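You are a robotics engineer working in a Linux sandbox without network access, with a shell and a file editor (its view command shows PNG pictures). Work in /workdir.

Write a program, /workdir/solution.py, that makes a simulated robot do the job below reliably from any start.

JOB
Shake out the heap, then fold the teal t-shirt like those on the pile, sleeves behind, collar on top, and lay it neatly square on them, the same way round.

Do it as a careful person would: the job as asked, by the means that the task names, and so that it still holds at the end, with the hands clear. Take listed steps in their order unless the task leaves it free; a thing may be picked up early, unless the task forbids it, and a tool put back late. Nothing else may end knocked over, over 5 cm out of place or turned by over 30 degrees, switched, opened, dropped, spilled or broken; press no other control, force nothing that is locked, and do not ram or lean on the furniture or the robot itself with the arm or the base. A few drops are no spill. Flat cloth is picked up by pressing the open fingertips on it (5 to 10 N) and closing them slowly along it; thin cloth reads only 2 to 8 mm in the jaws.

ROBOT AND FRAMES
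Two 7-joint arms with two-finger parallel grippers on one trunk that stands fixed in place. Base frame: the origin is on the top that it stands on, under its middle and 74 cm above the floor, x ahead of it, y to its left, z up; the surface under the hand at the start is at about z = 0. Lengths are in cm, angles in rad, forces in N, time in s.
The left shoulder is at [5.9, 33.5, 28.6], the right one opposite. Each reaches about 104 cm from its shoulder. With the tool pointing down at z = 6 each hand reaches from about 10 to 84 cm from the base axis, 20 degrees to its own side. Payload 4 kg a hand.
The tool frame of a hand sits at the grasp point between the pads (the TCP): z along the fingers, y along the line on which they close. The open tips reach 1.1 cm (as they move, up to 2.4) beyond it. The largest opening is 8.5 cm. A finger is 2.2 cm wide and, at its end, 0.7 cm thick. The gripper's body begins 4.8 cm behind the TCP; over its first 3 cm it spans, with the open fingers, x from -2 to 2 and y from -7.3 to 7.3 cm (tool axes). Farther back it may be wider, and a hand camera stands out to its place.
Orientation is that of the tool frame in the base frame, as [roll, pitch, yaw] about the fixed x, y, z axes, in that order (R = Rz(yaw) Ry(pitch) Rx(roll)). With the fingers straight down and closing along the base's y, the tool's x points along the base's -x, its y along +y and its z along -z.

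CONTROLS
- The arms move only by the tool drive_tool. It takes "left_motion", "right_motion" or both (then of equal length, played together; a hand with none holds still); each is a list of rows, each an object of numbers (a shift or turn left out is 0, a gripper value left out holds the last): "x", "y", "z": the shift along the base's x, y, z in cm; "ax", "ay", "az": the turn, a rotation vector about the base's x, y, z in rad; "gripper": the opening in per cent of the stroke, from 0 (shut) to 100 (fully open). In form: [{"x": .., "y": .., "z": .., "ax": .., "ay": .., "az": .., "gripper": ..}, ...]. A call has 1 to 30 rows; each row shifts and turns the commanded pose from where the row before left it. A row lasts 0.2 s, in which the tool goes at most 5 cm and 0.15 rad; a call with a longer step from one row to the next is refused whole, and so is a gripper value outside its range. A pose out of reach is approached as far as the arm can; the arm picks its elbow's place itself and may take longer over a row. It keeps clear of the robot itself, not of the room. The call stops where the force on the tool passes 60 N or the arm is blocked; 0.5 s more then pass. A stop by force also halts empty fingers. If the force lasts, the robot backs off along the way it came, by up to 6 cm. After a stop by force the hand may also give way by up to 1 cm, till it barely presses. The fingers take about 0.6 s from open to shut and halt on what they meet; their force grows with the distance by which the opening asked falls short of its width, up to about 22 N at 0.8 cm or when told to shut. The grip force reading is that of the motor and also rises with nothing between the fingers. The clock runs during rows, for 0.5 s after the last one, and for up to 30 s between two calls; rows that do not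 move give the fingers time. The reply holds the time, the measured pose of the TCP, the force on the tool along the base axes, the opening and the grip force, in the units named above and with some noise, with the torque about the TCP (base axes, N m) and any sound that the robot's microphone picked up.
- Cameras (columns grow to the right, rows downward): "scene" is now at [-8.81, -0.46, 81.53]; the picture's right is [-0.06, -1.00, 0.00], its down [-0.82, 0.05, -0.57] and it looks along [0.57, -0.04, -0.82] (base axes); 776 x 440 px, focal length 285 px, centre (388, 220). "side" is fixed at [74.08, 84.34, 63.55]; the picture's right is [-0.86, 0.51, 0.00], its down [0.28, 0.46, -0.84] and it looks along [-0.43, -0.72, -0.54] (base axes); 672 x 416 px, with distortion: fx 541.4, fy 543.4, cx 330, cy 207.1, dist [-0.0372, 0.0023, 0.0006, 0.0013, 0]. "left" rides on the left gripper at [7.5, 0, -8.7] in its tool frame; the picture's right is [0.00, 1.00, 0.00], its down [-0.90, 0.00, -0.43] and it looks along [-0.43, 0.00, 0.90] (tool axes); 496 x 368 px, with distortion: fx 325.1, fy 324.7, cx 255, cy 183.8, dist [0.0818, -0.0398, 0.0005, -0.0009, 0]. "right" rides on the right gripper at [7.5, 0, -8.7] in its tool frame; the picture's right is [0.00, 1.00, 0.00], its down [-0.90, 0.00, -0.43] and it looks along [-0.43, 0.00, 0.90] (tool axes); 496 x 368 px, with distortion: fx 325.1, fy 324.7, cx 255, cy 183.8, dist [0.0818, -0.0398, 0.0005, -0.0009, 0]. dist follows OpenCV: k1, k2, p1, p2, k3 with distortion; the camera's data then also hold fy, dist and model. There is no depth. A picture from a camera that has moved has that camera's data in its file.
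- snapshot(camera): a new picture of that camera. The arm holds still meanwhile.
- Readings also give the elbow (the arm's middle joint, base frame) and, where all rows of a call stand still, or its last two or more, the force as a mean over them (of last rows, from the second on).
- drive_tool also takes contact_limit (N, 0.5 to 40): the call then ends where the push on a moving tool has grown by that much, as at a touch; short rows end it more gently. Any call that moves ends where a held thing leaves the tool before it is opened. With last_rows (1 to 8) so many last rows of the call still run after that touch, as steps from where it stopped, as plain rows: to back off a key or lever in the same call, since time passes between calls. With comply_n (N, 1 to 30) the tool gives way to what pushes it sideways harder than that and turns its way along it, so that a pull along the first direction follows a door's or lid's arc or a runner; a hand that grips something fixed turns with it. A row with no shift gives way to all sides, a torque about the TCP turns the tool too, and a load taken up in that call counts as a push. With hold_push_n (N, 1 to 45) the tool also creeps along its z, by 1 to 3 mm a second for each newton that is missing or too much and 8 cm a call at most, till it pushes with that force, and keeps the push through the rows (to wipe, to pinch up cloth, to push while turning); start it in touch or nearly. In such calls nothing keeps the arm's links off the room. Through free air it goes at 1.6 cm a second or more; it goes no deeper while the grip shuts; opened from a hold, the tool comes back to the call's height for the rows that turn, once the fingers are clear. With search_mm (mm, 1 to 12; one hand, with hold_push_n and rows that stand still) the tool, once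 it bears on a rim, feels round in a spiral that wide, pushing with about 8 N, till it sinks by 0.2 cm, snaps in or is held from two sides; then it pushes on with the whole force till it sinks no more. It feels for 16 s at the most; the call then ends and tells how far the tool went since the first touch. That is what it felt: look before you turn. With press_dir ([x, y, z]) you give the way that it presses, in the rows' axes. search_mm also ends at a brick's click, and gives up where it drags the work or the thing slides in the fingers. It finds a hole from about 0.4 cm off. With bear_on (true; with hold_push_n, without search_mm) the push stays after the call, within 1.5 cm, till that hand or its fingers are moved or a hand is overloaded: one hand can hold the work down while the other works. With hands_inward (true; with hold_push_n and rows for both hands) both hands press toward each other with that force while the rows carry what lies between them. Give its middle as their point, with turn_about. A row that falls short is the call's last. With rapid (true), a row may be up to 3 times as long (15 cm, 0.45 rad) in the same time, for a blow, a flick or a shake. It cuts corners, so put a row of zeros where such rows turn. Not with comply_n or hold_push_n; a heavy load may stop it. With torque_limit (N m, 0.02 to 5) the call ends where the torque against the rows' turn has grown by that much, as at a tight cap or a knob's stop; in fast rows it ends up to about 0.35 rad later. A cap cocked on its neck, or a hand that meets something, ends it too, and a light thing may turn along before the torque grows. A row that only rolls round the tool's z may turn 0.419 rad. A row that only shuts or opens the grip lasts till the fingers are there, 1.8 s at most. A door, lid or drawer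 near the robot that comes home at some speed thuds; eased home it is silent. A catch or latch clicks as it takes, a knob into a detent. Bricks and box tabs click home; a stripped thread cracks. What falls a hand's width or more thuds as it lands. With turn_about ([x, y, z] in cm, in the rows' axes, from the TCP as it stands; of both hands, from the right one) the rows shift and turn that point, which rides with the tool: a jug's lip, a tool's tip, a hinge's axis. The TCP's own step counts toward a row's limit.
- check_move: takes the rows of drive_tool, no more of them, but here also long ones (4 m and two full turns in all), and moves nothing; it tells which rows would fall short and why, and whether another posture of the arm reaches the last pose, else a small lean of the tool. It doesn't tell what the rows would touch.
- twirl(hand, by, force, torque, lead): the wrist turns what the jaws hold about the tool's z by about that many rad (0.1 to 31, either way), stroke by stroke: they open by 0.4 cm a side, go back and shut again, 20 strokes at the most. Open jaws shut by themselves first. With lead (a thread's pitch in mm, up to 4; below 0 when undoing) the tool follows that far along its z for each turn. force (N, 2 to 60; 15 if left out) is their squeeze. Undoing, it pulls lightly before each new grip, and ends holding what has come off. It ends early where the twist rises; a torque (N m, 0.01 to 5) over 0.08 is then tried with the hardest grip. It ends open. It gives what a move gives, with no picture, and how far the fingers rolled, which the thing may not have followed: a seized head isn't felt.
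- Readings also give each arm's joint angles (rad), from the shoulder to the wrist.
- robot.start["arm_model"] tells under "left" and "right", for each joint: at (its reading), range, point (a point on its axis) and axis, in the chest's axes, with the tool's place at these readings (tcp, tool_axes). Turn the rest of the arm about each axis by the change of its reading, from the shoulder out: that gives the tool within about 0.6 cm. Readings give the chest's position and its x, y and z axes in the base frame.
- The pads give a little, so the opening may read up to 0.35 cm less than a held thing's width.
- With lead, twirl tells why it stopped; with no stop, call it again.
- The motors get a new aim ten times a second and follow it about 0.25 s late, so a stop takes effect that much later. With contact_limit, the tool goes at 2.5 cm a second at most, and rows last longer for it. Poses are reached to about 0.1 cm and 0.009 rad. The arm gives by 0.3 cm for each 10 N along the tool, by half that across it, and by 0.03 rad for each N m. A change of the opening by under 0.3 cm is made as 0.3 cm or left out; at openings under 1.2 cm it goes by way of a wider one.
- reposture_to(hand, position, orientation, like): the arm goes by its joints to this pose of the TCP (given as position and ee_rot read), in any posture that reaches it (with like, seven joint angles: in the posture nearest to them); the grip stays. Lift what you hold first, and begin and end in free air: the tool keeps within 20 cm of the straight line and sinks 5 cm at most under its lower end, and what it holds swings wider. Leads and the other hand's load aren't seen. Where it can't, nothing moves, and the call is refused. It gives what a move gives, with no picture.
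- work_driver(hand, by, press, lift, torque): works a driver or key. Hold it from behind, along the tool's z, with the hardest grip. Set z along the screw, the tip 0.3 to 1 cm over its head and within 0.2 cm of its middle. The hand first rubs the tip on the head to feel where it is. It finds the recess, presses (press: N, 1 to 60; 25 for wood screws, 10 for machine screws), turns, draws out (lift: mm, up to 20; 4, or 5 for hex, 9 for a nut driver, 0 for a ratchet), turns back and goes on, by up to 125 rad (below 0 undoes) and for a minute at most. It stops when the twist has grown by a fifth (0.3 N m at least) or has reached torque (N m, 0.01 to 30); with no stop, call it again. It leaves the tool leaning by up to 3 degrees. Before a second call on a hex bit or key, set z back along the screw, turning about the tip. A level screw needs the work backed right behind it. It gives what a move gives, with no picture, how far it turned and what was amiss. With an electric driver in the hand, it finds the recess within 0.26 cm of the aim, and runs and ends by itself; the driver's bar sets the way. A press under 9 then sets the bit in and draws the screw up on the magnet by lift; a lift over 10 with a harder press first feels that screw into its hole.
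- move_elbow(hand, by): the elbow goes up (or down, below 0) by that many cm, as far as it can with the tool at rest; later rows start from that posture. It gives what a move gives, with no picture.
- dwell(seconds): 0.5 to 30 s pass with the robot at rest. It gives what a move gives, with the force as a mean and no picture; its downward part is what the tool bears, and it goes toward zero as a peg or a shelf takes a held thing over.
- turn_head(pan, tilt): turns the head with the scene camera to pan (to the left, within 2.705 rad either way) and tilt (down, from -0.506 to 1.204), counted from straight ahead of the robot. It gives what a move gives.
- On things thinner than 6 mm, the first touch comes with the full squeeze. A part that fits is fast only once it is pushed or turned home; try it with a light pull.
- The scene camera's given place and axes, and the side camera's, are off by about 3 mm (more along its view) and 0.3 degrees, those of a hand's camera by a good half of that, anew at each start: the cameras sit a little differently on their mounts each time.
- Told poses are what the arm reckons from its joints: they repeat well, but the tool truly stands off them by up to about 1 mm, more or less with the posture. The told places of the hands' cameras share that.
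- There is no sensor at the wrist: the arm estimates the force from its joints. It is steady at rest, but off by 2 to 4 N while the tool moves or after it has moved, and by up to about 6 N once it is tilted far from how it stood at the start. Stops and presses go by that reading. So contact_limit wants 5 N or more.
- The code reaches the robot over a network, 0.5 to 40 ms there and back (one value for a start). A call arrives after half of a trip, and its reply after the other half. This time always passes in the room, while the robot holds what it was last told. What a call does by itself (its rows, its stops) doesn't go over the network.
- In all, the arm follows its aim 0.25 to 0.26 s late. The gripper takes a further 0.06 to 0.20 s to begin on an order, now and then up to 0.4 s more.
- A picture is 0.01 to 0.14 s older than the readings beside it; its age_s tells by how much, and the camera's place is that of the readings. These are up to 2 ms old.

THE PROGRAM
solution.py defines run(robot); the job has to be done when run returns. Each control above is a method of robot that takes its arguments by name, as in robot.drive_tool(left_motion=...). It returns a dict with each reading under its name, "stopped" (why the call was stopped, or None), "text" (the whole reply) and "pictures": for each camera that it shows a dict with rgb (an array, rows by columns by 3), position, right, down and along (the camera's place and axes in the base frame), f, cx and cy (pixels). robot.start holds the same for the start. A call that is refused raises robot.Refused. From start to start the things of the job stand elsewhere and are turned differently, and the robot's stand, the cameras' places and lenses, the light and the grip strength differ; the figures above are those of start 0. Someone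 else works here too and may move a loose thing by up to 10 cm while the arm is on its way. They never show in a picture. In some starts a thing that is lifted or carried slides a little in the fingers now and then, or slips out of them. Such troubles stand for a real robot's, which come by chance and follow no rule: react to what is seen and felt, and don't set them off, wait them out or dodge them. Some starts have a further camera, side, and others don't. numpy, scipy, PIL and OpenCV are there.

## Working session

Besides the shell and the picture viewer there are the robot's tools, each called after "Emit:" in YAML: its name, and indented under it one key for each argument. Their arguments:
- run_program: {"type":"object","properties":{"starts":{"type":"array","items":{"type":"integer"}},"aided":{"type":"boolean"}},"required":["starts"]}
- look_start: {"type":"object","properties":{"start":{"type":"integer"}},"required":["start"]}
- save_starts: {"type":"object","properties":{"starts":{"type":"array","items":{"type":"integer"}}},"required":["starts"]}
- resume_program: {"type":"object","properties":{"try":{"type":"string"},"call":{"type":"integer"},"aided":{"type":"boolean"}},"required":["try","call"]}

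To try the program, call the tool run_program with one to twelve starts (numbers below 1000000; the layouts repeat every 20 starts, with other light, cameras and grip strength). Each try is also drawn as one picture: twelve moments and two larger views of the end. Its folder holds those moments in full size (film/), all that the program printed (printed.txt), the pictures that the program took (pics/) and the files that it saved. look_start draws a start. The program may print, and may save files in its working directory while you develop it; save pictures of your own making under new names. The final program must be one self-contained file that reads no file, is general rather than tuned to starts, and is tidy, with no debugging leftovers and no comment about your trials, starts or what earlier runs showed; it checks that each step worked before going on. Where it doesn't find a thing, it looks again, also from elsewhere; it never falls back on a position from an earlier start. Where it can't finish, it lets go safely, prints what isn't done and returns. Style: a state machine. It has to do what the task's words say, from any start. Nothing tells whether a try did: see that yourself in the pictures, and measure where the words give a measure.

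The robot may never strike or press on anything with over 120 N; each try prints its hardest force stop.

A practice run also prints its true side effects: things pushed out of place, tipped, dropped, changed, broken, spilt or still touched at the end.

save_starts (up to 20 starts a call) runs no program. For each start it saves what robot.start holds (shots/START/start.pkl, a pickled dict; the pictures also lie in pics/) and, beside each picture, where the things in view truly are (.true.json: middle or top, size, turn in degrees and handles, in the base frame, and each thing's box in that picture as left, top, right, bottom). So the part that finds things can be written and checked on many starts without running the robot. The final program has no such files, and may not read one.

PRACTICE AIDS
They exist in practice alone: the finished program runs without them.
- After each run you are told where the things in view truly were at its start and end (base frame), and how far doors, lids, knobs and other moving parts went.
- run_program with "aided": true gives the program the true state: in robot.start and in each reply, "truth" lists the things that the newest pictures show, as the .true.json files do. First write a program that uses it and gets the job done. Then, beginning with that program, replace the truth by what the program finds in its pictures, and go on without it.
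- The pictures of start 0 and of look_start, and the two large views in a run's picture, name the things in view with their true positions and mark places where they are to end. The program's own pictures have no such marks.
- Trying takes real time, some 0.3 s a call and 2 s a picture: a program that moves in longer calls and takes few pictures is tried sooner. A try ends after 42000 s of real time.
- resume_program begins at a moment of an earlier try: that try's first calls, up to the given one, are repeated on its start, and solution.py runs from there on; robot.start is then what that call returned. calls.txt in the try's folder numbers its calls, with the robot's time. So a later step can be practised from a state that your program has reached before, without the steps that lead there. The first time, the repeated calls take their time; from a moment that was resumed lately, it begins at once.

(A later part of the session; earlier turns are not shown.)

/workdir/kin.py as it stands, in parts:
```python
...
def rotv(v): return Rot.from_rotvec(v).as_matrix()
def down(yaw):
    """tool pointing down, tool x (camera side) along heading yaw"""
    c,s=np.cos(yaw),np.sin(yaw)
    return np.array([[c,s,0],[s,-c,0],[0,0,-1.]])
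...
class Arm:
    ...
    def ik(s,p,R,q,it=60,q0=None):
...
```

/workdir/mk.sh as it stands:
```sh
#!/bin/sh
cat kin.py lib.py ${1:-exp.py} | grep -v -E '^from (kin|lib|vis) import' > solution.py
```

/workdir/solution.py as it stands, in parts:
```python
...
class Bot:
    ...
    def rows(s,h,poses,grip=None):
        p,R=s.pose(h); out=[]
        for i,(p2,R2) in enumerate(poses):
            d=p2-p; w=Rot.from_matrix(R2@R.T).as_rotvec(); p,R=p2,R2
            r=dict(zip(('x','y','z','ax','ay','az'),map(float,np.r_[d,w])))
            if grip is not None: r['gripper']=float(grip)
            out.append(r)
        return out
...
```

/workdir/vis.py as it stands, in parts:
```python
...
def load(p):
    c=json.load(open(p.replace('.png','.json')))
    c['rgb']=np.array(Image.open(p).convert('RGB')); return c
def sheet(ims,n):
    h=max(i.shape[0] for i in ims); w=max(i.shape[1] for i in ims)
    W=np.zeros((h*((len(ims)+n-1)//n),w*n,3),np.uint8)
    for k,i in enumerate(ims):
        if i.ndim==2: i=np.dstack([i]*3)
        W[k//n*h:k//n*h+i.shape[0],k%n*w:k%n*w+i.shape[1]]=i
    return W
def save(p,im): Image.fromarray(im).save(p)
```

View /workdir/v/a.png

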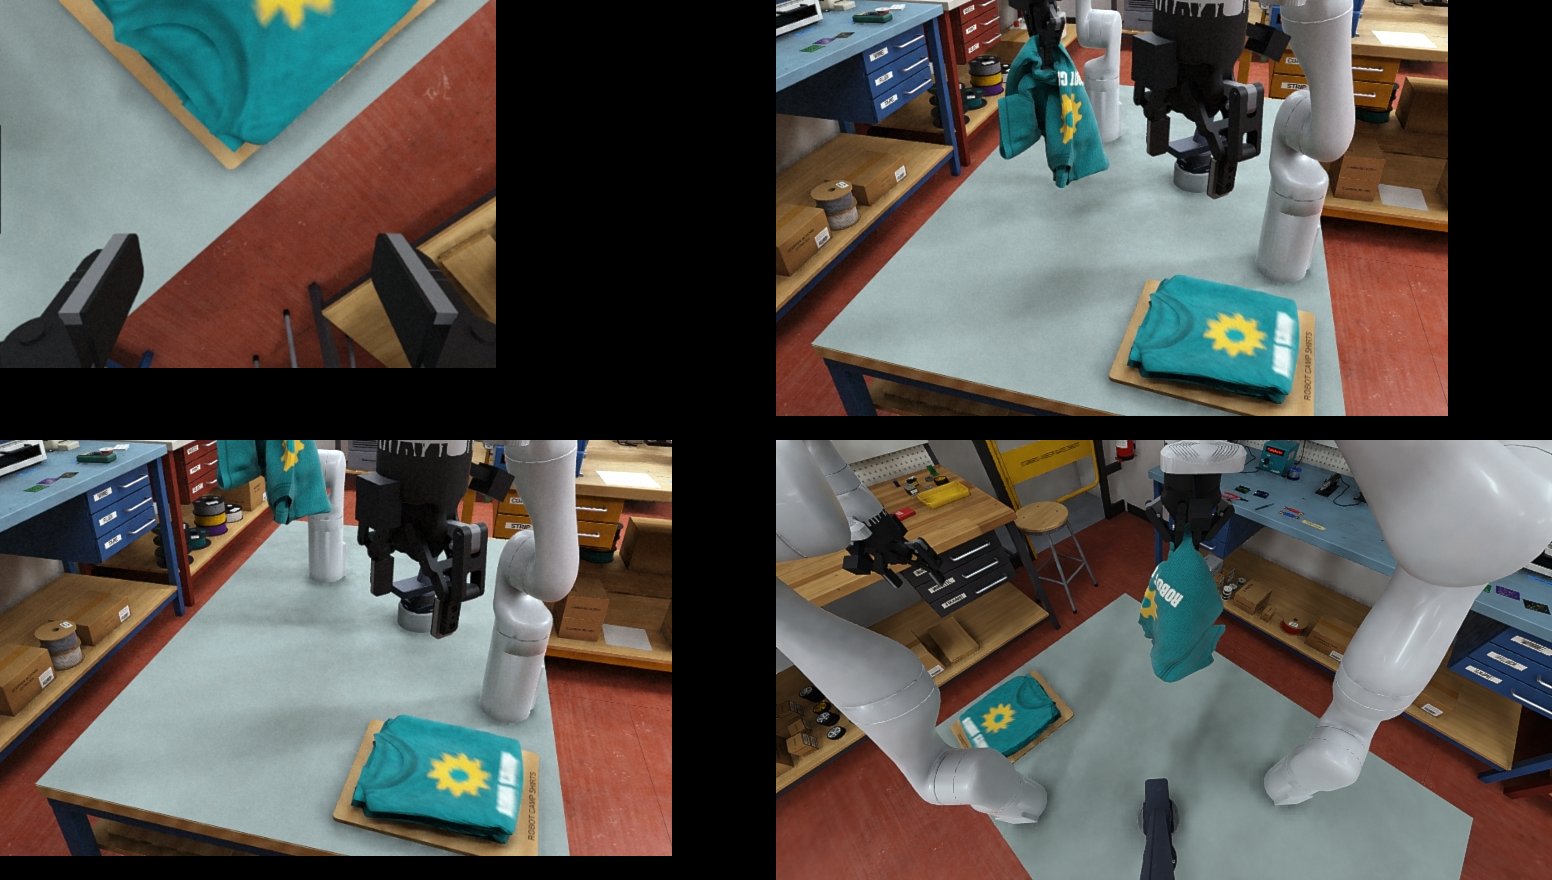

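```bash
cd /workdir
python3 -c "
from vis import *
# colour statistics
import json
for i in range(0,20,2):
  for c in ['scene','right']:
    cam=load(f'shots/{i}/pics/000_{c}.png'); t=json.load(open(f'shots/{i}/pics/000_scene.true.json'))['things']
    def col(p):
        u,v=project(cam,np.array(p)); u=int(u);v=int(v)
        if u<3 or v<3: return None
        a=cam['rgb'][v-3:v+4,u-3:u+4].reshape(-1,3)
        return np.median(a,0).astype(int).tolist() if len(a) else None
    h=t[0]['centre']
    print(i,c,'shirt',col([h[0],h[1],10]),'table',col([h[0]+3,h[1]-18,0]))
"
cat > lib.py <<'EOF'
import numpy as np, time, cv2
from kin import *
H=('left','right')
SH={'left':np.array([6,33,28.6]),'right':np.array([6,-33,28.6])}
def azimuth(h,p): d=np.asarray(p)-SH[h]; return np.arctan2(d[1],d[0])
def lean_for(h,p):
    d=np.asarray(p)-SH[h]; r=np.hypot(d[0],d[1])
    for a in np.arange(0,1.6,0.01):
        wr,wz=r-31.4*np.sin(a),d[2]+31.4*np.cos(a); D=np.hypot(wr,wz)
        if D>69: continue
        fore=np.arctan2(wz,wr)-np.arccos(np.clip((D*D+31.4**2-42**2)/(2*D*31.4),-1,1))
        if fore+np.pi/2-a<1.9: return a
    return 1.6
def orient(h,p,yaw):
    az=azimuth(h,p)
    return rotv(lean_for(h,p)*np.array([np.sin(az),-np.cos(az),0]))@down(yaw)
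def project(cam,P):
    P=np.asarray(P,float); d=P-np.asarray(cam['position'])
    x=d@np.asarray(cam['right']); y=d@np.asarray(cam['down']); z=d@np.asarray(cam['along'])
    ok=z>1; z=np.where(ok,z,1)
    x=x/z;y=y/z
    if cam.get('dist') is not None:
        k1,k2,p1,p2,k3=cam['dist']; r2=x*x+y*y
        ok&=r2<1.3
        f=1+k1*r2+k2*r2**2+k3*r2**3
        x,y=x*f+2*p1*x*y+p2*(r2+2*x*x), y*f+p1*(r2+2*y*y)+2*p2*x*y
    u=cam['cx']+cam['f']*x; v=cam['cy']+cam.get('fy',cam['f'])*y
    return np.where(ok,u,-1e4),np.where(ok,v,-1e4)
def teal(rgb):
    a=cv2.GaussianBlur(rgb,(0,0),0.8).astype(np.float32); r,g,b=a[...,0],a[...,1],a[...,2]
    return (r<0.55*np.minimum(g,b))&(g>25)&(b<1.4*g)&(g<1.4*b)
GX,GY=np.meshgrid(np.arange(80,0,-0.4),np.arange(60,-60,-0.4),indexing='ij')
def topmask(cam,z=0.7):
    u,v=project(cam,np.stack([GX,GY,np.full_like(GX,z)],-1))
    return cv2.remap(teal(cam['rgb']).astype(np.uint8),u.astype(np.float32),v.astype(np.float32),cv2.INTER_NEAREST)
class Bot:
    def __init__(s,robot):
        s.r=robot; s.s=robot.start; s.t0=time.time(); s.yaw={}
        for h in H:
            p,R=s.pose(h); guess=azimuth(h,p)+s.s[h+'_joint angles'][6]*(-1 if h=='left' else 1)
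            az=azimuth(h,p); R=rotv(-lean_for(h,p)*np.array([np.sin(az),-np.cos(az),0]))@R
            y=np.arctan2(R[1,0],R[0,0]); s.yaw[h]=guess+(y-guess+np.pi)%(2*np.pi)-np.pi
    def pose(s,h):
        return np.array(s.s[h+'_position'],float),Rot.from_euler('xyz',s.s[h+'_ee_rot']).as_matrix()
    def pos(s,h): return s.pose(h)[0]
    def log(s,tag=''):
        a=s.s
        print(f"[{time.time()-s.t0:5.0f}s clk {a['clock']:.1f}] {tag} stop={a['stopped']}",*[f"\n    {h[0]} {a[h+'_position']} w{a[h+'_grip_width']} F{a[h+'_force']} q{np.round(a[h+'_joint angles'],2).tolist()}" for h in H],flush=True)
    def drive(s,**k):
        s.s=s.r.drive_tool(**k); return s.s
    def go(s,tag,*legs,**kw):
        """legs: dict(left=(pos,yaw,grip), right=..., v=cm per row, n=rows)"""
        cur={h:(s.pos(h),s.yaw[h]) for h in H}; last={h:s.pose(h) for h in H}
        hands=[h for h in H if any(h in l for l in legs)]; rows={h:[] for h in hands}; rapid=False
        for leg in legs:
            v=leg.get('v',4.5); tgt={}
            for h in hands:
                t=tuple(leg.get(h,()))+(None,)*3
                tgt[h]=(cur[h][0] if t[0] is None else np.array(t[0],float),cur[h][1] if t[1] is None else t[1],t[2])
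            n=leg.get('n',1)
            while True:
                new={};ok=True
                for h in hands:
                    p,R=last[h]; new[h]=[]
                    for f in np.arange(1,n+1)/n:
                        p2=cur[h][0]+(tgt[h][0]-cur[h][0])*f; R2=orient(h,p2,cur[h][1]+(tgt[h][1]-cur[h][1])*f)
                        d=p2-p; w=Rot.from_matrix(R2@R.T).as_rotvec(); p,R=p2,R2
                        ok&=np.linalg.norm(d)<=v and np.linalg.norm(w)<=(0.145 if v<5 else 0.3)
                        r=dict(zip(('x','y','z','ax','ay','az'),map(float,np.r_[d,w])))
                        if tgt[h][2] is not None: r['gripper']=float(tgt[h][2])
                        new[h].append((r,(p,R)))
                if ok or n>60: break
                n+=1
            rapid|=v>=5
            for h in hands:
                rows[h]+=[r for r,_ in new[h]]; last[h]=new[h][-1][1]; cur[h]=tgt[h][:2]
        if rapid: kw['rapid']=True
        for i in range(0,len(rows[hands[0]]),30):
            s.drive(**{h+'_motion':r[i:i+30] for h,r in rows.items()},**kw)
            if s.s['stopped']: break
        for h in hands: s.yaw[h]=cur[h][1]
        s.log(tag+f' rows={len(rows[hands[0]])} miss='+str([round(float(np.linalg.norm(s.pos(h)-cur[h][0])),1) for h in hands]))
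        return s.s
    def snap(s,c):
        a=s.r.snapshot(camera=c)
        for t in a.get('truth',[]):
            if t.get('name')=='teal t-shirt': s.truth=t
        return a['pictures'][c]
    def shots(s,*cams):
        out=[s.snap(c) for c in cams if c in s.r.start['pictures'] or c!='side']
        t=getattr(s,'truth',None)
        if t: print('    T',t['own_corners'],'neck',t['neck'],'open',t['lies_open'],'top',t['top_z'],flush=True)
        return out
EOF
cat > exp.py <<'EOF'
from lib import *
def near_yaw(h,p,yaw):
    az=azimuth(h,p); return az+(yaw-az+np.pi/2)%np.pi-np.pi/2
def find_tip(cam,u,pile):
    m=topmask(cam); m[np.hypot(GX-pile[0],GY-pile[1])<19]=0; m[(GX+GY>92)|(GX-GY>73)]=0
    m=cv2.morphologyEx(m,cv2.MORPH_OPEN,np.ones((2,2),np.uint8))
    n,lab,st,_=cv2.connectedComponentsWithStats(m); k=1+np.argmax(st[1:,4])
    P=np.c_[GX[lab==k],GY[lab==k]]; d=P@u
    tip=P[d>d.max()-0.8].mean(0); c=P[np.linalg.norm(P-tip,axis=1)<5].mean(0); out=(tip-c)/np.linalg.norm(tip-c)
    print('    tip',tip,out); return tip,out
def pinch(b,h,tip,out,mode):
    p=tip-out*2.0; head=np.arctan2(out[1],out[0])
    yaw=near_yaw(h,[*p,0],head+(np.pi/2 if mode%2 else 0))
    b.go('over',{h:([*p,8],yaw,55),'v':9},{h:([*p,3.0],),'v':5})
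    b.drive(**{h+'_motion':[{},{}]+[{'gripper':g} for g in (44,33,22,11,0,0,0)]},hold_push_n=7); b.log('pinch'); print(b.s['text'][:200] if b.s['stopped'] else '')
def run(robot):
    b=Bot(robot); T=robot.start['truth']; c=np.array(T[0]['centre']); pile=T[1]['centre']; mode=int(c[0]>37)
    b.log('start'); robot.turn_head(pan=0,tilt=1.0)
    b.go('ready',dict(left=([45,35,35],0.0,55),right=([30,-25,20],0.3,0),v=9),dict(right=([30,-25,3.2],),v=5))
    b.go('touch',dict(right=([30,-25,1.0],),v=0.3),contact_limit=7); b.s=robot.dwell(seconds=0.5); b.log('dwell')
    b.go('heap',dict(right=([30,-25,20],None,100),v=9),dict(right=([c[0],c[1],20],0.8),v=9),dict(right=([c[0],c[1],8.5],),v=6))
    b.go('lift',dict(right=(None,None,0),n=4),dict(right=([40,12,50],),v=9),dict(n=1),dict(right=([40,12,38],),v=14),dict(right=([40,12,50],),v=14),dict(right=([40,12,38],),v=14),dict(right=([40,12,50],),v=14))
    b.shots('side','scene')
    b.go('lay',dict(right=([40,12,38],),v=7),dict(right=([28,-25,8],),v=7,left=([38,14,28],-0.9)))
    cam=b.shots('side','scene','left')[-1]
    tip,out=find_tip(cam,np.array([0.3,0.95]),pile); pinch(b,'left',tip,out,mode); b.shots('left')
    b.go('lift2',dict(right=(None,None,100),n=2),dict(right=([25,-45,30],),left=([36,0,40],),v=9),dict(left=([36,-12,72],-0.9),v=9),dict(n=1),
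         dict(left=([36,-12,62],),v=14),dict(left=([36,-12,72],),v=14),dict(left=([36,-12,62],),v=14),dict(left=([36,-12,72],),v=14))
    b.shots('side','scene'); L=72-min(p[2] for p in b.truth['own_corners']); print('L',L)
    b.go('lay2',dict(left=([36,-15,L],),v=7),dict(left=([48,25,L-36],),right=([34,-20,28],0.6,55),v=7))
    cam=b.shots('side','scene','right')[-1]
    tip,out=find_tip(cam,np.array([-0.3,-0.95]),pile); pinch(b,'right',tip,out,mode); b.shots('right')
    w=L/2-3
    b.go('both',dict(left=([48,w-4,45],),right=([48,-w+4,45],),v=8),dict(left=([48,w,45],),right=([48,-w,45],),v=3)); b.shots('side','scene')
    b.go('taut',dict(left=([48,w+4,45],),right=([48,-w-4,45],),v=0.5),contact_limit=6); b.shots('side','scene')
    l,r=b.pos('left'),b.pos('right'); mid=np.array([53,-5.]); u=np.array([0.5,0.866]); n=np.array([0.866,-0.5]); w=np.linalg.norm(l-r)/2-0.5
    def at(m,z): return dict(left=([*(m+u*w),z],),right=([*(m-u*w),z],),v=6)
    b.go('lay3',at(mid-n*30,38),at(mid-n*2,4))
    b.go('free',dict(left=(None,None,70),right=(None,None,70),n=3),dict(left=([50,45,40],),right=([30,-50,40],),v=9)); b.shots('side','scene')
EOF
./mk.sh
cat > mock0.py <<'EOF'
import pickle,sys,numpy as np,runpy,json
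from kin import *
class R:
    class Refused(Exception): pass
    def __init__(s,i):
        s.start=pickle.load(open(f'shots/{i}/start.pkl','rb')); s.start['truth']=json.load(open(f'shots/{i}/pics/000_scene.true.json'))['things']
        s.s=dict(s.start); s.arm={h:Arm(s.start['arm_model'][h],np.array(s.start['chest position'])) for h in('left','right')}
    def drive_tool(s,left_motion=None,right_motion=None,rapid=False,**k):
        for h,rows in(('left',left_motion),('right',right_motion)):
            if not rows: continue
            assert len(rows)<=30
            p=np.array(s.s[h+'_position']); Rm=Rot.from_euler('xyz',s.s[h+'_ee_rot']).as_matrix(); q=np.array(s.s[h+'_joint angles'])
            for r in rows:
                d=np.array([r.get(a,0) for a in 'xyz']); w=np.array([r.get('a'+a,0) for a in 'xyz'])
                assert np.linalg.norm(d)<=(15 if rapid else 5) and np.linalg.norm(w)<=(.45 if rapid else .15)
                p=p+d; Rm=rotv(w)@Rm; q0=q.copy(); q0[2]=0; q,e=s.arm[h].ik(p,Rm,q,q0=q0)
                if e>0.01: print('IK short',h,p.round(1),e,q.round(2))
            s.s[h+'_position']=p.round(2).tolist(); s.s[h+'_ee_rot']=Rot.from_matrix(Rm).as_euler('xyz').tolist(); s.s[h+'_joint angles']=q.tolist()
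        s.s['clock']+=0.5+0.2*len(left_motion or right_motion); return dict(s.s)
    def snapshot(s,camera):
        a=dict(s.s); a['pictures']={camera:s.start['pictures']['scene']}; return a
    def dwell(s,seconds): return dict(s.s)
    def turn_head(s,**k): return dict(s.s)
runpy.run_path('solution.py')['run'](R(int(sys.argv[1])))
EOF
sed 's/print(.L.,L)/L=58/' -i solution.py; python3 mock0.py 0 | cut -c1-150; ./mk.sh
```

```text
0 scene shirt [24, 105, 112] table [110, 125, 123]
0 right shirt [18, 79, 86] table [79, 94, 97]
2 scene shirt [35, 131, 144] table [156, 173, 176]
2 right shirt [39, 139, 152] table [157, 177, 181]
4 scene shirt [32, 129, 134] table [145, 163, 160]
4 right shirt [27, 120, 125] table [133, 154, 152]
6 scene shirt [42, 132, 143] table [153, 168, 172]
6 right shirt None table None
8 scene shirt [27, 112, 125] table [116, 140, 146]
8 right shirt [26, 79, 89] table [114, 134, 139]
10 scene shirt [31, 134, 158] table [153, 174, 191]
10 right shirt [29, 137, 158] table [152, 178, 191]
12 scene shirt [27, 119, 126] table [136, 155, 154]
12 right shirt [24, 101, 106] table [119, 132, 130]
14 scene shirt [40, 144, 149] table [172, 187, 182]
14 right shirt [41, 142, 156] table [169, 187, 192]
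16 scene shirt [34, 118, 121] table [149, 154, 147]
16 right shirt [31, 108, 109] table [128, 135, 127]
18 scene shirt [51, 124, 132] table [140, 153, 152]
18 right shirt [42, 138, 146] table [151, 167, 165]
[    0s clk 0.0] start stop=None 
    l [47.9, 57.35, 27.89] w8.53 F[0.0, 0.0, 0.0] q[-0.15, 0.48, 0.6, 1.4, -0.27, 1.35, -2.38] 
    r [37.37, 4.44, 27.15] w8.53 F[0.0, 0.0, 0.0] q[0.89, 0.45, 0.03, 1.38, -0.01, 1.3, 2.28]
[    0s clk 3.5] ready rows=15 miss=[0.0, 0.0] stop=None 
    l [45.0, 35.0, 35.0] w8.53 F[0.0, 0.0, 0.0] q[-0.06, 0.19, -0.0, 1.51, 0.0, 1.44, 0.05] 
    r [30.0, -25.0, 3.2] w8.53 F[0.0, 0.0, 0.0] q[0.32, 0.51, 0.0, 2.48, -0.01, 0.15, -0.01]
[    0s clk 5.6] touch rows=8 miss=[0.0] stop=None 
    l [45.0, 35.0, 35.0] w8.53 F[0.0, 0.0, 0.0] q[-0.06, 0.19, -0.0, 1.51, 0.0, 1.44, 0.05] 
    r [30.0, -25.0, 1.0] w8.53 F[0.0, 0.0, 0.0] q[0.32, 0.6, 0.0, 2.49, -0.01, 0.05, -0.01]
[    0s clk 5.6] dwell stop=None 
    l [45.0, 35.0, 35.0] w8.53 F[0.0, 0.0, 0.0] q[-0.06, 0.19, -0.0, 1.51, 0.0, 1.44, 0.05] 
    r [30.0, -25.0, 1.0] w8.53 F[0.0, 0.0, 0.0] q[0.32, 0.6, 0.0, 2.49, -0.01, 0.05, -0.01]
[    0s clk 7.9] heap rows=9 miss=[0.0] stop=None 
    l [45.0, 35.0, 35.0] w8.53 F[0.0, 0.0, 0.0] q[-0.06, 0.19, -0.0, 1.51, 0.0, 1.44, 0.05] 
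    r [35.9, 5.6, 8.5] w8.53 F[0.0, 0.0, 0.0] q[0.9, 0.68, -0.02, 1.67, 0.02, 0.8, -0.12]
[    1s clk 12.0] lift rows=18 miss=[0.0] stop=None 
    l [45.0, 35.0, 35.0] w8.53 F[0.0, 0.0, 0.0] q[-0.06, 0.19, -0.0, 1.51, 0.0, 1.44, 0.05] 
    r [40.0, 12.0, 50.0] w8.53 F[0.0, 0.0, 0.0] q[0.92, 0.43, -0.0, 0.73, 0.0, 1.65, -0.12]
    T [[30.0, 0.2, 0.2], [34.0, 6.9, 0.1], [44.1, -0.2, 0.1], [26.5, 6.5, 0.4]] neck [46.1, 8.3, 0.2] open 0.17 top 12.7
[    1s clk 14.5] lay rows=10 miss=[0.0, 0.0] stop=None 
    l [38.0, 14.0, 28.0] w8.53 F[0.0, 0.0, 0.0] q[0.47, 0.19, -0.07, 1.74, 0.01, 1.21, 0.35] 
    r [28.0, -25.0, 8.0] w8.53 F[0.0, 0.0, 0.0] q[0.35, 0.31, 0.0, 2.49, -0.0, 0.34, 0.46]
    T [[30.0, 0.2, 0.2], [34.0, 6.9, 0.1], [44.1, -0.2, 0.1], [26.5, 6.5, 0.4]] neck [46.1, 8.3, 0.2] open 0.17 top 12.7
    tip [41.06666667 11.96190476] [0.00504661 0.99998727]
[    1s clk 15.8] over rows=4 miss=[0.0] stop=None 
    l [41.06, 9.96, 3.0] w8.53 F[0.0, 0.0, 0.0] q[0.53, 0.68, -0.06, 1.94, 0.08, 0.52, 0.92] 
    r [28.0, -25.0, 8.0] w8.53 F[0.0, 0.0, 0.0] q[0.35, 0.31, 0.0, 2.49, -0.0, 0.34, 0.46]
[    1s clk 18.1] pinch stop=None 
    l [41.06, 9.96, 3.0] w8.53 F[0.0, 0.0, 0.0] q[0.57, 0.68, -0.01, 1.95, 0.01, 0.52, 0.99] 
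    r [28.0, -25.0, 8.0] w8.53 F[0.0, 0.0, 0.0] q[0.35, 0.31, 0.0, 2.49, -0.0, 0.34, 0.46]

    T [[30.0, 0.2, 0.2], [34.0, 6.9, 0.1], [44.1, -0.2, 0.1], [26.5, 6.5, 0.4]] neck [46.1, 8.3, 0.2] open 0.17 top 12.7
[    1s clk 22.8] lift2 rows=21 miss=[0.0, 0.0] stop=None 
    l [36.0, -12.0, 72.0] w8.53 F[0.0, 0.0, 0.0] q[0.98, 0.13, -0.0, 0.73, -0.0, 1.36, -0.08] 
    r [25.0, -45.0, 30.0] w8.53 F[0.0, 0.0, 0.0] q[-0.57, -0.18, 0.0, 2.04, 0.0, 1.28, 1.37]
    T [[30.0, 0.2, 0.2], [34.0, 6.9, 0.1], [44.1, -0.2, 0.1], [26.5, 6.5, 0.4]] neck [46.1, 8.3, 0.2] open 0.17 top 12.7
[    1s clk 25.5] lay2 rows=11 miss=[0.0, 0.0] stop=None 
    l [48.0, 25.0, 22.0] w8.53 F[0.0, 0.0, 0.0] q[0.21, 0.37, 0.04, 1.7, -0.02, 1.08, 0.73] 
    r [34.0, -20.0, 28.0] w8.53 F[0.0, 0.0, 0.0] q[0.33, 0.04, -0.11, 1.91, 0.0, 1.19, 0.16]
    T [[30.0, 0.2, 0.2], [34.0, 6.9, 0.1], [44.1, -0.2, 0.1], [26.5, 6.5, 0.4]] neck [46.1, 8.3, 0.2] open 0.17 top 12.7
    tip [27.4        -0.66666667] [-0.41905818 -0.90795938]
[    1s clk 27.0] over rows=5 miss=[0.0] stop=None 
    l [48.0, 25.0, 22.0] w8.53 F[0.0, 0.0, 0.0] q[0.21, 0.37, 0.04, 1.7, -0.02, 1.08, 0.73] 
    r [28.24, 1.15, 3.0] w8.53 F[0.0, 0.0, 0.0] q[0.96, 0.67, -0.05, 1.99, 0.06, 0.49, 0.09]
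[    2s clk 29.3] pinch stop=None 
    l [48.0, 25.0, 22.0] w8.53 F[0.0, 0.0, 0.0] q[0.21, 0.37, 0.04, 1.7, -0.02, 1.08, 0.73] 
    r [28.24, 1.15, 3.0] w8.53 F[0.0, 0.0, 0.0] q[0.99, 0.67, -0.01, 1.99, 0.01, 0.49, 0.14]

    T [[30.0, 0.2, 0.2], [34.0, 6.9, 0.1], [44.1, -0.2, 0.1], [26.5, 6.5, 0.4]] neck [46.1, 8.3, 0.2] open 0.17 top 12.7
[    2s clk 31.6] both rows=9 miss=[0.0, 0.0] stop=None 
    l [48.0, 26.0, 45.0] w8.53 F[0.0, 0.0, 0.0] q[0.17, 0.29, 0.01, 1.06, -0.0, 1.8, 0.74] 
    r [48.0, -26.0, 45.0] w8.53 F[0.0, 0.0, 0.0] q[0.18, 0.29, 0.02, 1.06, -0.01, 1.8, 0.98]
    T [[30.0, 0.2, 0.2], [34.0, 6.9, 0.1], [44.1, -0.2, 0.1], [26.5, 6.5, 0.4]] neck [46.1, 8.3, 0.2] open 0.17 top 12.7
[    2s clk 33.7] taut rows=8 miss=[0.0, 0.0] stop=None 
    l [48.0, 30.0, 45.0] w8.53 F[0.0, 0.0, 0.0] q[0.07, 0.28, 0.0, 1.07, -0.0, 1.79, 0.83] 
    r [48.0, -30.0, 45.0] w8.53 F[0.0, 0.0, 0.0] q[0.07, 0.28, 0.0, 1.07, -0.0, 1.79, 1.07]
    T [[30.0, 0.2, 0.2], [34.0, 6.9, 0.1], [44.1, -0.2, 0.1], [26.5, 6.5, 0.4]] neck [46.1, 8.3, 0.2] open 0.17 top 12.7
[    2s clk 37.2] lay3 rows=15 miss=[0.0, 0.0] stop=None 
    l [66.02, 21.55, 4.0] w8.53 F[0.0, 0.0, 0.0] q[0.19, 0.97, 0.01, 1.18, -0.01, 0.99, 0.72] 
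    r [36.52, -29.55, 4.0] w8.53 F[0.0, 0.0, 0.0] q[0.11, 0.53, 0.01, 2.31, -0.01, 0.31, 1.04]
[    2s clk 39.5] free rows=9 miss=[0.0, 0.0] stop=None 
    l [50.0, 45.0, 40.0] w8.53 F[0.0, 0.0, 0.0] q[-0.25, 0.35, 0.03, 1.14, -0.01, 1.66, 1.18] 
    r [30.0, -50.0, 40.0] w8.53 F[0.0, 0.0, 0.0] q[-0.48, -0.05, 0.13, 1.61, 0.01, 1.58, 1.75]
    T [[30.0, 0.2, 0.2], [34.0, 6.9, 0.1], [44.1, -0.2, 0.1], [26.5, 6.5, 0.4]] neck [46.1, 8.3, 0.2] open 0.17 top 12.7
```

```bash
cd /workdir; sed -i 's/mode=int(c\[0\]>37)/mode=int(c[0]>37 or c[0]<35)/; s/left=(\[45,35,35\],0.0,55)/left=([45,42,35],0.0,55)/' exp.py; ./mk.sh
```

```text
(no output)
```

Emit:
run_program:
  starts: [0,4,1]
  aided: true

```text
start 0: the program crashed; ended at 33 s after 22 calls; force stops 1, the hardest at 77 N; side effects: camp shirt is still touched; picture: runs/005_start0/film.png
truly, at the start (base frame, cm): teal t-shirt middle [35.9, 5.6, 3.5], its own corners (two of the hem, then the upper outer ends) [[30.0, 0.2, 0.2], [34.0, 6.9, 0.1], [44.1, -0.2, 0.1], [26.5, 6.5, 0.4]], the middle of its top edge [46.1, 8.3, 0.2], 17% lying open; folded teal t-shirt middle [29.4, 42.2, 3.9], turned -138.0 degrees; folded teal t-shirt middle [29.3, 41.3, 1.8], turned -139.0 degrees; shirt board middle [28.9, 42.2, 0.4], turned -139.0 degrees
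truly, at the end (base frame, cm): teal t-shirt middle [42.1, 7.6, 2.0], its own corners (two of the hem, then the upper outer ends) [[40.5, -8.3, 1.0], [39.6, 1.7, 0.3], [51.2, 3.7, 0.1], [28.1, 0.2, 0.6]], the middle of its top edge [48.5, 7.5, 0.2], 24% lying open; fin kit board middle [59.5, 7.9, -17.6], turned -135.0 degrees; folded teal t-shirt middle [29.3, 41.3, 1.8], turned -139.0 degrees; folded teal t-shirt middle [29.4, 42.2, 3.9], turned -138.0 degrees; shirt board middle [28.9, 42.2, 0.4], turned -139.0 degrees
, -0.65, 1.95, 0.73, 0.67, 0.21] 
    r [28.03, -24.88, 8.04] w0.0 F[0.0, 0.9, -1.3] q[0.54, 0.31, 0.23, 2.5, -0.2, 0.35, 0.66]
[  348s clk 23.8] pinch stop=None 
    l [39.86, 9.77, 4.06] w0.73 F[-2.2, -0.9, 7.7] q[0.15, 0.76, -0.66, 1.96, 0.73, 0.67, 0.22] 
    r [28.03, -24.88, 8.04] w0.0 F[0.1, 0.9, -1.3] q[0.54, 0.31, 0.23, 2.5, -0.2, 0.35, 0.66]

    T [[29.8, 0.2, 0.2], [34.1, 6.8, 0.1], [44.1, -0.4, 0.1], [26.5, 6.5, 0.3]] neck [46.3, 7.1, 1.4] open 0.17 top 8.4
[  548s clk 29.6] lift2 rows=21 miss=[0.4, 0.1] stop=None 
    l [35.98, -12.13, 71.6] w0.59 F[-0.2, -1.0, -1.4] q[0.7, 0.16, -0.42, 0.72, 0.15, 1.36, -0.14] 
    r [25.02, -45.0, 29.9] w8.53 F[-0.5, 1.3, -0.8] q[0.26, -0.26, 0.64, 2.06, 0.16, 1.3, 1.12]
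    T [[40.5, -25.0, 53.5], [38.6, -19.2, 59.8], [48.5, -16.3, 67.5], [35.2, -12.1, 41.6]] neck [45.3, -14.4, 66.1] open 0.11 top 74.6
L 30.4
[  679s clk 33.3] lay2 rows=14 miss=[13.0, 5.9] stop=stopped in row 14 (left hand): the force on the tool passed its limit at 77 N (the readings are from after the stop); the commanded pose is now the measured one 
    l [45.59, 15.8, 3.24] w0.65 F[-1.1, -1.0, 5.6] q[0.18, 0.72, -0.3, 1.91, 0.35, 0.55, 0.19] 
    r [31.9, -25.46, 28.43] w4.72 F[0.3, 0.8, -1.2] q[0.43, -0.06, 0.13, 1.99, 0.01, 1.21, 0.35]
    T [[40.5, -8.3, 1.0], [39.6, 1.7, 0.3], [51.2, 3.7, 0.1], [28.1, 0.2, 0.6]] neck [48.5, 7.5, 0.2] open 0.24 top 6.5
Traceback (most recent call last):
  File "solution.py", line 158, in run
    tip,out=find_tip(cam,np.array([-0.3,-0.95]),pile); pinch(b,'right',tip,out,mode); b.shots('right')
            ~~~~~~~~^^^^^^^^^^^^^^^^^^^^^^^^^^^^^^^^^
  File "solution.py", line 133, in find_tip
    n,lab,st,_=cv2.connectedComponentsWithStats(m); k=1+np.argmax(st[1:,4])
                                                        ~~~~~~~~~^^^^^^^^^^
ValueError: attempt to get argmax of an empty sequence

start 4: the program ran to its end; ended at 61 s after 35 calls; force stops 0; side effects: none; picture: runs/005_start4/film.png
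truly, at the start (base frame, cm): teal t-shirt middle [37.6, 4.1, 3.7], its own corners (two of the hem, then the upper outer ends) [[43.3, 0.2, 0.2], [38.0, 1.2, 0.2], [29.2, 11.2, 0.1], [43.1, 7.6, 0.5]], the middle of its top edge [35.5, 7.1, 5.7], 16% lying open; folded teal t-shirt middle [31.2, 39.4, 3.9], turned -123.0 degrees; folded teal t-shirt middle [32.1, 38.9, 1.8], turned -124.0 degrees; shirt board middle [30.7, 39.3, 0.4], turned -124.0 degrees
truly, at the end (base frame, cm): teal t-shirt middle [49.4, 3.0, 0.9], its own corners (two of the hem, then the upper outer ends) [[38.2, -18.7, 0.2], [30.6, -13.1, 0.2], [37.9, 21.3, 1.3], [48.8, 16.1, 0.1]], the middle of its top edge [57.7, 16.1, 2.7], 55% lying open; folded teal t-shirt middle [31.2, 39.4, 3.9], turned -123.0 degrees; folded teal t-shirt middle [32.1, 38.9, 1.8], turned -124.0 degrees; shirt board middle [30.7, 39.3, 0.4], turned -124.0 degrees
.0, 0.3, -2.3] q[-0.17, 0.73, -0.52, 1.9, 0.56, 0.66, 0.2] 
    r [34.02, -20.21, 28.03] w4.72 F[-1.0, -0.6, 0.2] q[0.44, 0.04, 0.02, 1.91, -0.0, 1.19, 0.18]
    T [[44.3, -12.9, 0.2], [38.8, -11.9, 0.2], [36.6, 4.7, 0.3], [42.0, 13.8, 0.1]] neck [42.8, 28.4, 1.4] open 0.34 top 5.7
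    tip [ 36.81666667 -11.4       ] [ 0.50455909 -0.86337716]
[  937s clk 40.9] over rows=4 miss=[0.1] stop=None 
    l [47.99, 24.93, 4.81] w0.6 F[-1.5, 0.0, -2.1] q[-0.17, 0.73, -0.52, 1.9, 0.56, 0.66, 0.2] 
    r [35.78, -9.57, 2.99] w4.72 F[0.1, -1.0, 1.1] q[0.66, 0.63, -0.01, 2.09, 0.01, 0.42, -0.14]
[ 1208s clk 49.0] pinch stop=None 
    l [47.99, 24.93, 4.82] w0.64 F[-1.6, -0.1, -2.1] q[-0.17, 0.73, -0.52, 1.9, 0.56, 0.66, 0.2] 
    r [35.91, -9.31, 2.99] w0.56 F[-0.4, 1.6, 7.2] q[0.66, 0.63, -0.01, 2.09, 0.01, 0.41, -0.15]

    T [[43.6, -13.1, 0.2], [39.4, -12.9, 0.2], [36.5, 4.7, 0.2], [42.0, 13.8, 0.1]] neck [42.8, 28.4, 1.4] open 0.33 top 5.7
[ 1307s clk 52.4] both rows=8 miss=[0.1, 0.4] stop=None 
    l [48.01, 17.4, 44.92] w0.6 F[-0.3, -0.3, -2.0] q[0.08, 0.39, -0.5, 0.96, 0.2, 1.84, 0.39] 
    r [47.89, -17.52, 44.69] w0.52 F[-1.1, 0.2, 1.1] q[0.37, 0.35, 0.03, 0.98, 0.0, 1.82, 0.18]
    T [[50.3, -20.1, 34.7], [47.5, -19.6, 24.9], [45.2, 15.1, 16.0], [47.6, 15.9, 26.0]] neck [44.5, 21.2, 40.9] open 0.18 top 45.9
[ 1370s clk 54.5] taut rows=8 miss=[1.4, 1.4] stop=stopped in row 8 (left hand): the force on the tool changed by as much as was asked; the commanded pose now lies on the row's line, as far along as the tool got 
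    l [47.95, 19.93, 45.0] w0.64 F[-2.1, -0.9, -1.3] q[0.01, 0.36, -0.5, 0.99, 0.17, 1.82, 0.47] 
    r [47.94, -19.99, 44.96] w0.52 F[1.2, 2.7, 0.0] q[0.32, 0.33, 0.03, 1.0, -0.01, 1.82, 0.24]
    T [[50.8, -20.0, 34.2], [46.9, -19.4, 24.8], [45.8, 15.0, 16.5], [48.5, 16.1, 26.2]] neck [44.6, 23.7, 40.8] open 0.15 top 45.9
[ 1467s clk 58.0] lay3 rows=14 miss=[0.0, 0.0] stop=None 
    l [61.0, 12.84, 3.98] w0.64 F[-2.9, -0.1, -1.8] q[0.18, 0.96, -0.34, 1.28, 0.34, 0.96, 0.33] 
    r [41.53, -20.85, 4.04] w0.52 F[0.7, 1.1, 1.5] q[0.27, 0.61, -0.07, 2.09, 0.09, 0.45, 0.11]
[ 1509s clk 60.5] free rows=9 miss=[0.1, 0.2] stop=None 
    l [50.02, 45.07, 39.95] w6.0 F[-1.3, -2.1, -1.1] q[-0.53, 0.37, -0.43, 1.13, 0.15, 1.66, 1.04] 
    r [30.03, -50.14, 39.86] w5.96 F[-0.2, -1.6, 1.9] q[-0.42, -0.06, 0.19, 1.62, 0.0, 1.57, 1.14]
    T [[38.2, -18.7, 0.2], [30.6, -13.1, 0.2], [37.9, 21.3, 1.3], [48.8, 16.1, 0.1]] neck [57.7, 16.1, 2.7] open 0.55 top 5.1

start 1: the program ran to its end; ended at 49 s after 35 calls; force stops 0; side effects: none; picture: runs/005_start1/film.png
truly, at the start (base frame, cm): teal t-shirt middle [36.2, 2.9, 3.5], its own corners (two of the hem, then the upper outer ends) [[42.2, 8.3, 0.2], [38.1, 1.6, 0.1], [28.0, 8.7, 0.1], [45.6, 2.0, 0.4]], the middle of its top edge [26.0, 0.2, 0.2], 17% lying open; folded teal t-shirt middle [29.7, 41.0, 3.9], turned -137.0 degrees; folded teal t-shirt middle [29.7, 40.1, 1.8], turned -139.0 degrees; shirt board middle [29.2, 41.0, 0.4], turned -138.0 degrees
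truly, at the end (base frame, cm): teal t-shirt middle [50.7, 7.6, 1.6], its own corners (two of the hem, then the upper outer ends) [[60.2, 17.4, 0.1], [42.5, 13.7, 0.2], [46.4, -20.8, 0.4], [51.9, 14.5, 0.6]], the middle of its top edge [38.2, 5.8, 0.2], 34% lying open; folded teal t-shirt middle [29.7, 41.0, 3.9], turned -137.0 degrees; folded teal t-shirt middle [29.7, 40.1, 1.8], turned -139.0 degrees; shirt board middle [29.2, 41.0, 0.4], turned -138.0 degrees
, [32.0, -12.4, 34.3], [44.0, -14.2, 55.7]] neck [38.3, -13.9, 45.5] open 0.1 top 73.0
L 37.7
[  670s clk 32.5] lay2 rows=13 miss=[1.6, 0.1] stop=None 
    l [48.32, 24.52, 3.14] w0.76 F[-2.1, -7.7, 27.3] q[0.07, 0.7, -0.17, 1.9, 0.2, 0.55, 0.52] 
    r [33.97, -19.86, 27.96] w4.71 F[-0.7, -0.5, 0.2] q[0.44, 0.04, 0.01, 1.91, 0.0, 1.19, 0.17]
    T [[49.0, 24.8, 0.4], [43.7, 7.2, 0.2], [31.1, -3.8, 0.7], [49.4, 6.8, 0.7]] neck [41.7, 4.6, 0.7] open 0.3 top 6.4
    tip [30.28 -3.64] [-0.15308865 -0.98821246]
[  754s clk 34.2] over rows=5 miss=[0.2] stop=None 
    l [48.34, 24.55, 3.12] w0.76 F[-2.9, -8.4, 32.6] q[0.08, 0.7, -0.17, 1.91, 0.2, 0.54, 0.52] 
    r [30.56, -1.81, 3.06] w4.71 F[1.4, -1.5, 0.8] q[0.8, 0.66, -0.14, 2.02, 0.18, 0.48, 0.34]
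[  934s clk 38.2] pinch stop=None 
    l [48.34, 24.55, 3.12] w0.76 F[-2.9, -8.3, 32.7] q[0.08, 0.7, -0.17, 1.91, 0.2, 0.54, 0.52] 
    r [30.82, -1.78, 2.62] w0.32 F[3.7, -0.1, 7.1] q[0.8, 0.67, -0.14, 2.02, 0.18, 0.45, 0.35]

    T [[49.0, 24.8, 0.4], [43.6, 7.2, 0.2], [30.8, -3.7, 0.8], [49.4, 6.8, 0.7]] neck [41.4, 4.5, 0.6] open 0.29 top 6.4
[ 1035s clk 40.7] both rows=8 miss=[1.6, 0.5] stop=None 
    l [47.64, 16.26, 43.52] w0.72 F[-0.9, -2.5, -1.0] q[0.26, 0.36, -0.2, 1.02, 0.07, 1.78, 0.46] 
    r [47.75, -15.96, 44.6] w0.32 F[0.9, 0.5, -0.8] q[0.28, 0.37, -0.19, 0.96, 0.08, 1.83, 0.98]
    T [[48.6, 16.8, 40.0], [45.7, 13.0, 18.2], [47.5, -18.0, 42.9], [50.3, 11.6, 23.9]] neck [46.0, 2.7, 23.1] open 0.13 top 46.3
[ 1120s clk 42.9] taut rows=8 miss=[0.2, 0.2] stop=None 
    l [48.01, 19.64, 45.02] w0.76 F[-0.8, -7.5, -2.2] q[0.19, 0.34, -0.19, 1.0, 0.06, 1.81, 0.54] 
    r [47.92, -19.62, 45.05] w0.32 F[1.0, 5.0, -0.3] q[0.19, 0.33, -0.18, 1.0, 0.06, 1.81, 1.07]
    T [[48.9, 20.1, 41.4], [45.7, 10.1, 21.5], [47.8, -21.6, 43.2], [51.9, 14.4, 25.7]] neck [46.7, 2.1, 27.5] open 0.13 top 47.6
[ 1244s clk 46.3] lay3 rows=14 miss=[0.1, 0.2] stop=None 
    l [60.84, 12.66, 4.1] w0.76 F[-1.4, -2.3, -0.9] q[0.28, 0.93, -0.14, 1.29, 0.15, 0.94, 0.45] 
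    r [41.82, -20.72, 3.94] w0.32 F[0.9, 2.6, -1.8] q[0.21, 0.62, -0.16, 2.08, 0.22, 0.46, 0.87]
[ 1318s clk 48.7] free rows=9 miss=[0.2, 0.1] stop=None 
    l [50.0, 45.12, 39.8] w6.0 F[0.2, 0.2, -1.5] q[-0.37, 0.35, -0.15, 1.14, 0.04, 1.65, 1.13] 
    r [29.89, -50.01, 39.91] w6.0 F[0.5, -0.8, 0.6] q[-0.59, -0.05, 0.04, 1.61, -0.0, 1.58, 2.04]
    T [[60.2, 17.4, 0.1], [42.5, 13.7, 0.2], [46.4, -20.8, 0.4], [51.9, 14.5, 0.6]] neck [38.2, 5.8, 0.2] open 0.34 top 8.0
```

```bash
cd /workdir; ls -la --time-style=full-iso runs/00[5-7]*/ | grep -E 'runs|solution|printed|pics|film$'
```

```text
runs/005_start0/:
drwxr-xr-x 2 agent agent    4096 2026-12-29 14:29:43.500664481 +0000 film
drwxr-xr-x 2 agent agent    4096 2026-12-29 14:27:41.119437082 +0000 pics
-rw-r--r-- 1 agent agent    4773 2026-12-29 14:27:41.140669976 +0000 printed.txt
-rw-r--r-- 1 agent agent    9680 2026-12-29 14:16:09.501855063 +0000 solution.py
runs/005_start1/:
drwxr-xr-x 2 agent agent    4096 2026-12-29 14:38:41.872640303 +0000 film
drwxr-xr-x 2 agent agent    4096 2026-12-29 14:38:14.829246940 +0000 pics
-rw-r--r-- 1 agent agent    5543 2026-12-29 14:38:14.844641517 +0000 printed.txt
-rw-r--r-- 1 agent agent    9680 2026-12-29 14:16:09.501311130 +0000 solution.py
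runs/005_start4/:
drwxr-xr-x 2 agent agent    4096 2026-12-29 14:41:46.888631995 +0000 film
drwxr-xr-x 2 agent agent    4096 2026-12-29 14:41:23.524218583 +0000 pics
-rw-r--r-- 1 agent agent    5743 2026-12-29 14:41:23.536633043 +0000 printed.txt
-rw-r--r-- 1 agent agent    9680 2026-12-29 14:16:09.504373406 +0000 solution.py
```

```bash
cd /workdir
cat runs/005_start4/printed.txt | cut -c1-130 | head -48; cat > sh.py <<'EOF'
import sys,glob
from vis import *
# sh.py run cam-filter ncols scale [idx...]
d=sys.argv[1]; fs=sorted(glob.glob(f'runs/{d}/pics/*.png'))
fs=[f for f in fs if any(k in f.split('/')[-1] for k in sys.argv[2].split(',')) and '/000_' not in f]
sc=float(sys.argv[4]); ims=[]
for f in fs:
    im=load(f)['rgb']
    im=cv2.resize(im,None,fx=sc,fy=sc,interpolation=cv2.INTER_AREA if sc<1 else cv2.INTER_CUBIC)
    cv2.putText(im,f.split('/')[-1][:-4],(2,14),0,0.5,(255,255,0),1); ims.append(im)
save('v/a.png',sheet(ims,int(sys.argv[3])))
EOF
python3 sh.py 005_start4 side,scene 3 0.8
```

```text
[    0s clk 0.0] start stop=None 
    l [48.01, 56.18, 25.81] w8.53 F[0.0, 0.0, 0.0] q[-0.18, 0.47, 0.52, 1.46, -0.23, 1.28, -2.43] 
    r [37.4, 3.94, 33.49] w8.53 F[0.0, 0.0, 0.0] q[0.87, 0.42, 0.01, 1.23, -0.0, 1.49, 2.28]
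[   22s clk 5.4] ready rows=15 miss=[0.1, 0.1] stop=None 
    l [45.06, 41.96, 35.09] w4.72 F[-1.4, 1.7, -2.1] q[-0.7, 0.26, -0.63, 1.46, 0.16, 1.46, 0.07] 
    r [29.96, -25.06, 3.15] w0.0 F[-0.8, -0.9, 0.8] q[0.45, 0.52, 0.18, 2.49, -0.55, 0.17, 0.55]
[   30s clk 6.8] touch rows=8 miss=[1.4] stop=stopped in row 5 (right hand): the force on the tool changed by as much as was asked
    l [45.06, 41.95, 35.09] w4.72 F[-1.3, 1.8, -2.2] q[-0.7, 0.26, -0.63, 1.46, 0.16, 1.46, 0.07] 
    r [30.02, -24.95, 2.38] w0.0 F[-1.6, -0.4, 1.1] q[0.41, 0.54, 0.13, 2.49, -0.56, 0.13, 0.56]
[   35s clk 7.9] dwell stop=None 
    l [45.06, 41.95, 35.09] w4.72 F[-1.4, 1.7, -2.2] q[-0.7, 0.26, -0.63, 1.46, 0.16, 1.46, 0.07] 
    r [30.02, -24.96, 2.38] w0.0 F[-1.7, -0.8, 0.7] q[0.41, 0.54, 0.13, 2.49, -0.56, 0.13, 0.56]
[   56s clk 10.6] heap rows=8 miss=[0.0] stop=None 
    l [45.07, 41.94, 35.09] w4.72 F[-1.4, 4.3, -2.0] q[-0.7, 0.26, -0.63, 1.46, 0.16, 1.46, 0.07] 
    r [37.57, 4.07, 8.5] w8.53 F[0.1, 0.4, 0.0] q[1.02, 0.68, 0.24, 1.68, -0.2, 0.81, 0.12]
[  140s clk 15.1] lift rows=18 miss=[0.1] stop=None 
    l [45.06, 41.95, 35.07] w4.72 F[-0.2, 1.5, -0.3] q[-0.7, 0.26, -0.62, 1.46, 0.16, 1.46, 0.07] 
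    r [40.06, 12.0, 50.04] w0.0 F[-0.5, 1.3, 0.1] q[0.98, 0.43, 0.13, 0.73, -0.07, 1.66, -0.09]
    T [[43.3, 0.2, 0.2], [38.0, 1.2, 0.2], [29.0, 11.3, 0.1], [43.1, 7.6, 0.5]] neck [35.3, 7.8, 4.9] open 0.17 top 11.4
[  159s clk 18.7] lay rows=10 miss=[0.1, 0.2] stop=None 
    l [37.96, 13.98, 28.05] w4.72 F[-1.2, 1.3, 0.0] q[-0.19, 0.31, -0.94, 1.72, 0.26, 1.25, 0.09] 
    r [28.14, -24.83, 7.98] w0.0 F[-0.9, 0.8, 0.6] q[0.47, 0.31, 0.15, 2.49, -0.15, 0.35, 0.61]
    T [[43.3, 0.2, 0.2], [38.0, 1.2, 0.2], [29.0, 11.3, 0.1], [43.1, 7.6, 0.5]] neck [35.3, 7.8, 4.9] open 0.17 top 11.4
    tip [41.85       12.08333333] [0.40657181 0.91361883]
[  216s clk 20.9] over rows=4 miss=[0.3] stop=None 
    l [41.08, 10.28, 3.33] w4.44 F[-1.7, 1.9, 7.0] q[0.23, 0.74, -0.5, 1.94, 0.6, 0.61, -0.7] 
    r [28.13, -24.83, 7.98] w0.0 F[-0.8, 0.8, 0.6] q[0.47, 0.31, 0.15, 2.49, -0.15, 0.35, 0.61]
[  572s clk 28.9] pinch stop=None 
    l [41.1, 10.17, 3.38] w0.68 F[-4.1, 0.0, 6.8] q[0.24, 0.74, -0.49, 1.94, 0.6, 0.61, -0.71] 
    r [28.13, -24.83, 7.98] w0.0 F[-0.8, 0.8, 0.6] q[0.47, 0.31, 0.15, 2.49, -0.15, 0.35, 0.61]

    T [[43.4, -0.1, 0.2], [38.1, 1.1, 0.2], [28.4, 11.6, 0.1], [43.5, 7.8, 0.2]] neck [35.4, 10.6, 1.2] open 0.18 top 8.3
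[  747s clk 34.6] lift2 rows=21 miss=[0.5, 0.2] stop=None 
    l [36.01, -11.82, 71.54] w0.64 F[-1.1, 1.7, -2.5] q[0.49, 0.18, -0.74, 0.73, 0.27, 1.36, -0.19] 
    r [24.84, -45.06, 29.94] w8.53 F[0.0, 0.0, 0.7] q[0.18, -0.25, 0.58, 2.06, 0.15, 1.29, 1.14]
    T [[42.6, -20.0, 35.8], [38.9, -16.4, 31.3], [39.3, -10.4, 44.2], [42.6, -12.0, 56.3]] neck [34.6, -10.7, 64.8] open 0.1 top 7
L 40.7
[  863s clk 38.7] lay2 rows=13 miss=[0.1, 0.2] stop=None 
    l [47.98, 24.94, 4.81] w0.6 F[-1.0, 0.3, -2.3] q[-0.17, 0.73, -0.52, 1.9, 0.56, 0.66, 0.2] 
    r [34.02, -20.21, 28.03] w4.72 F[-1.0, -0.6, 0.2] q[0.44, 0.04, 0.02, 1.91, -0.0, 1.19, 0.18]
    T [[44.3, -12.9, 0.2], [38.8, -11.9, 0.2], [36.6, 4.7, 0.3], [42.0, 13.8, 0.1]] neck [42.8, 28.4, 1.4] open 0.34 top 5.7
    tip [ 36.81666667 -11.4       ] [ 0.50455909 -0.86337716]
[  937s clk 40.9] over rows=4 miss=[0.1] stop=None 
    l [47.99, 24.93, 4.81] w0.6 F[-1.5, 0.0, -2.1] q[-0.17, 0.73, -0.52, 1.9, 0.56, 0.66, 0.2] 
    r [35.78, -9.57, 2.99] w4.72 F[0.1, -1.0, 1.1] q[0.66, 0.63, -0.01, 2.09, 0.01, 0.42, -0.14]
[ 1208s clk 49.0] pinch stop=None 
    l [47.99, 24.93, 4.82] w0.64 F[-1.6, -0.1, -2.1] q[-0.17, 0.73, -0.52, 1.9, 0.56, 0.66, 0.2] 
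    r [35.91, -9.31, 2.99] w0.56 F[-0.4, 1.6, 7.2] q[0.66, 0.63, -0.01, 2.09, 0.01, 0.41, -0.15]
```

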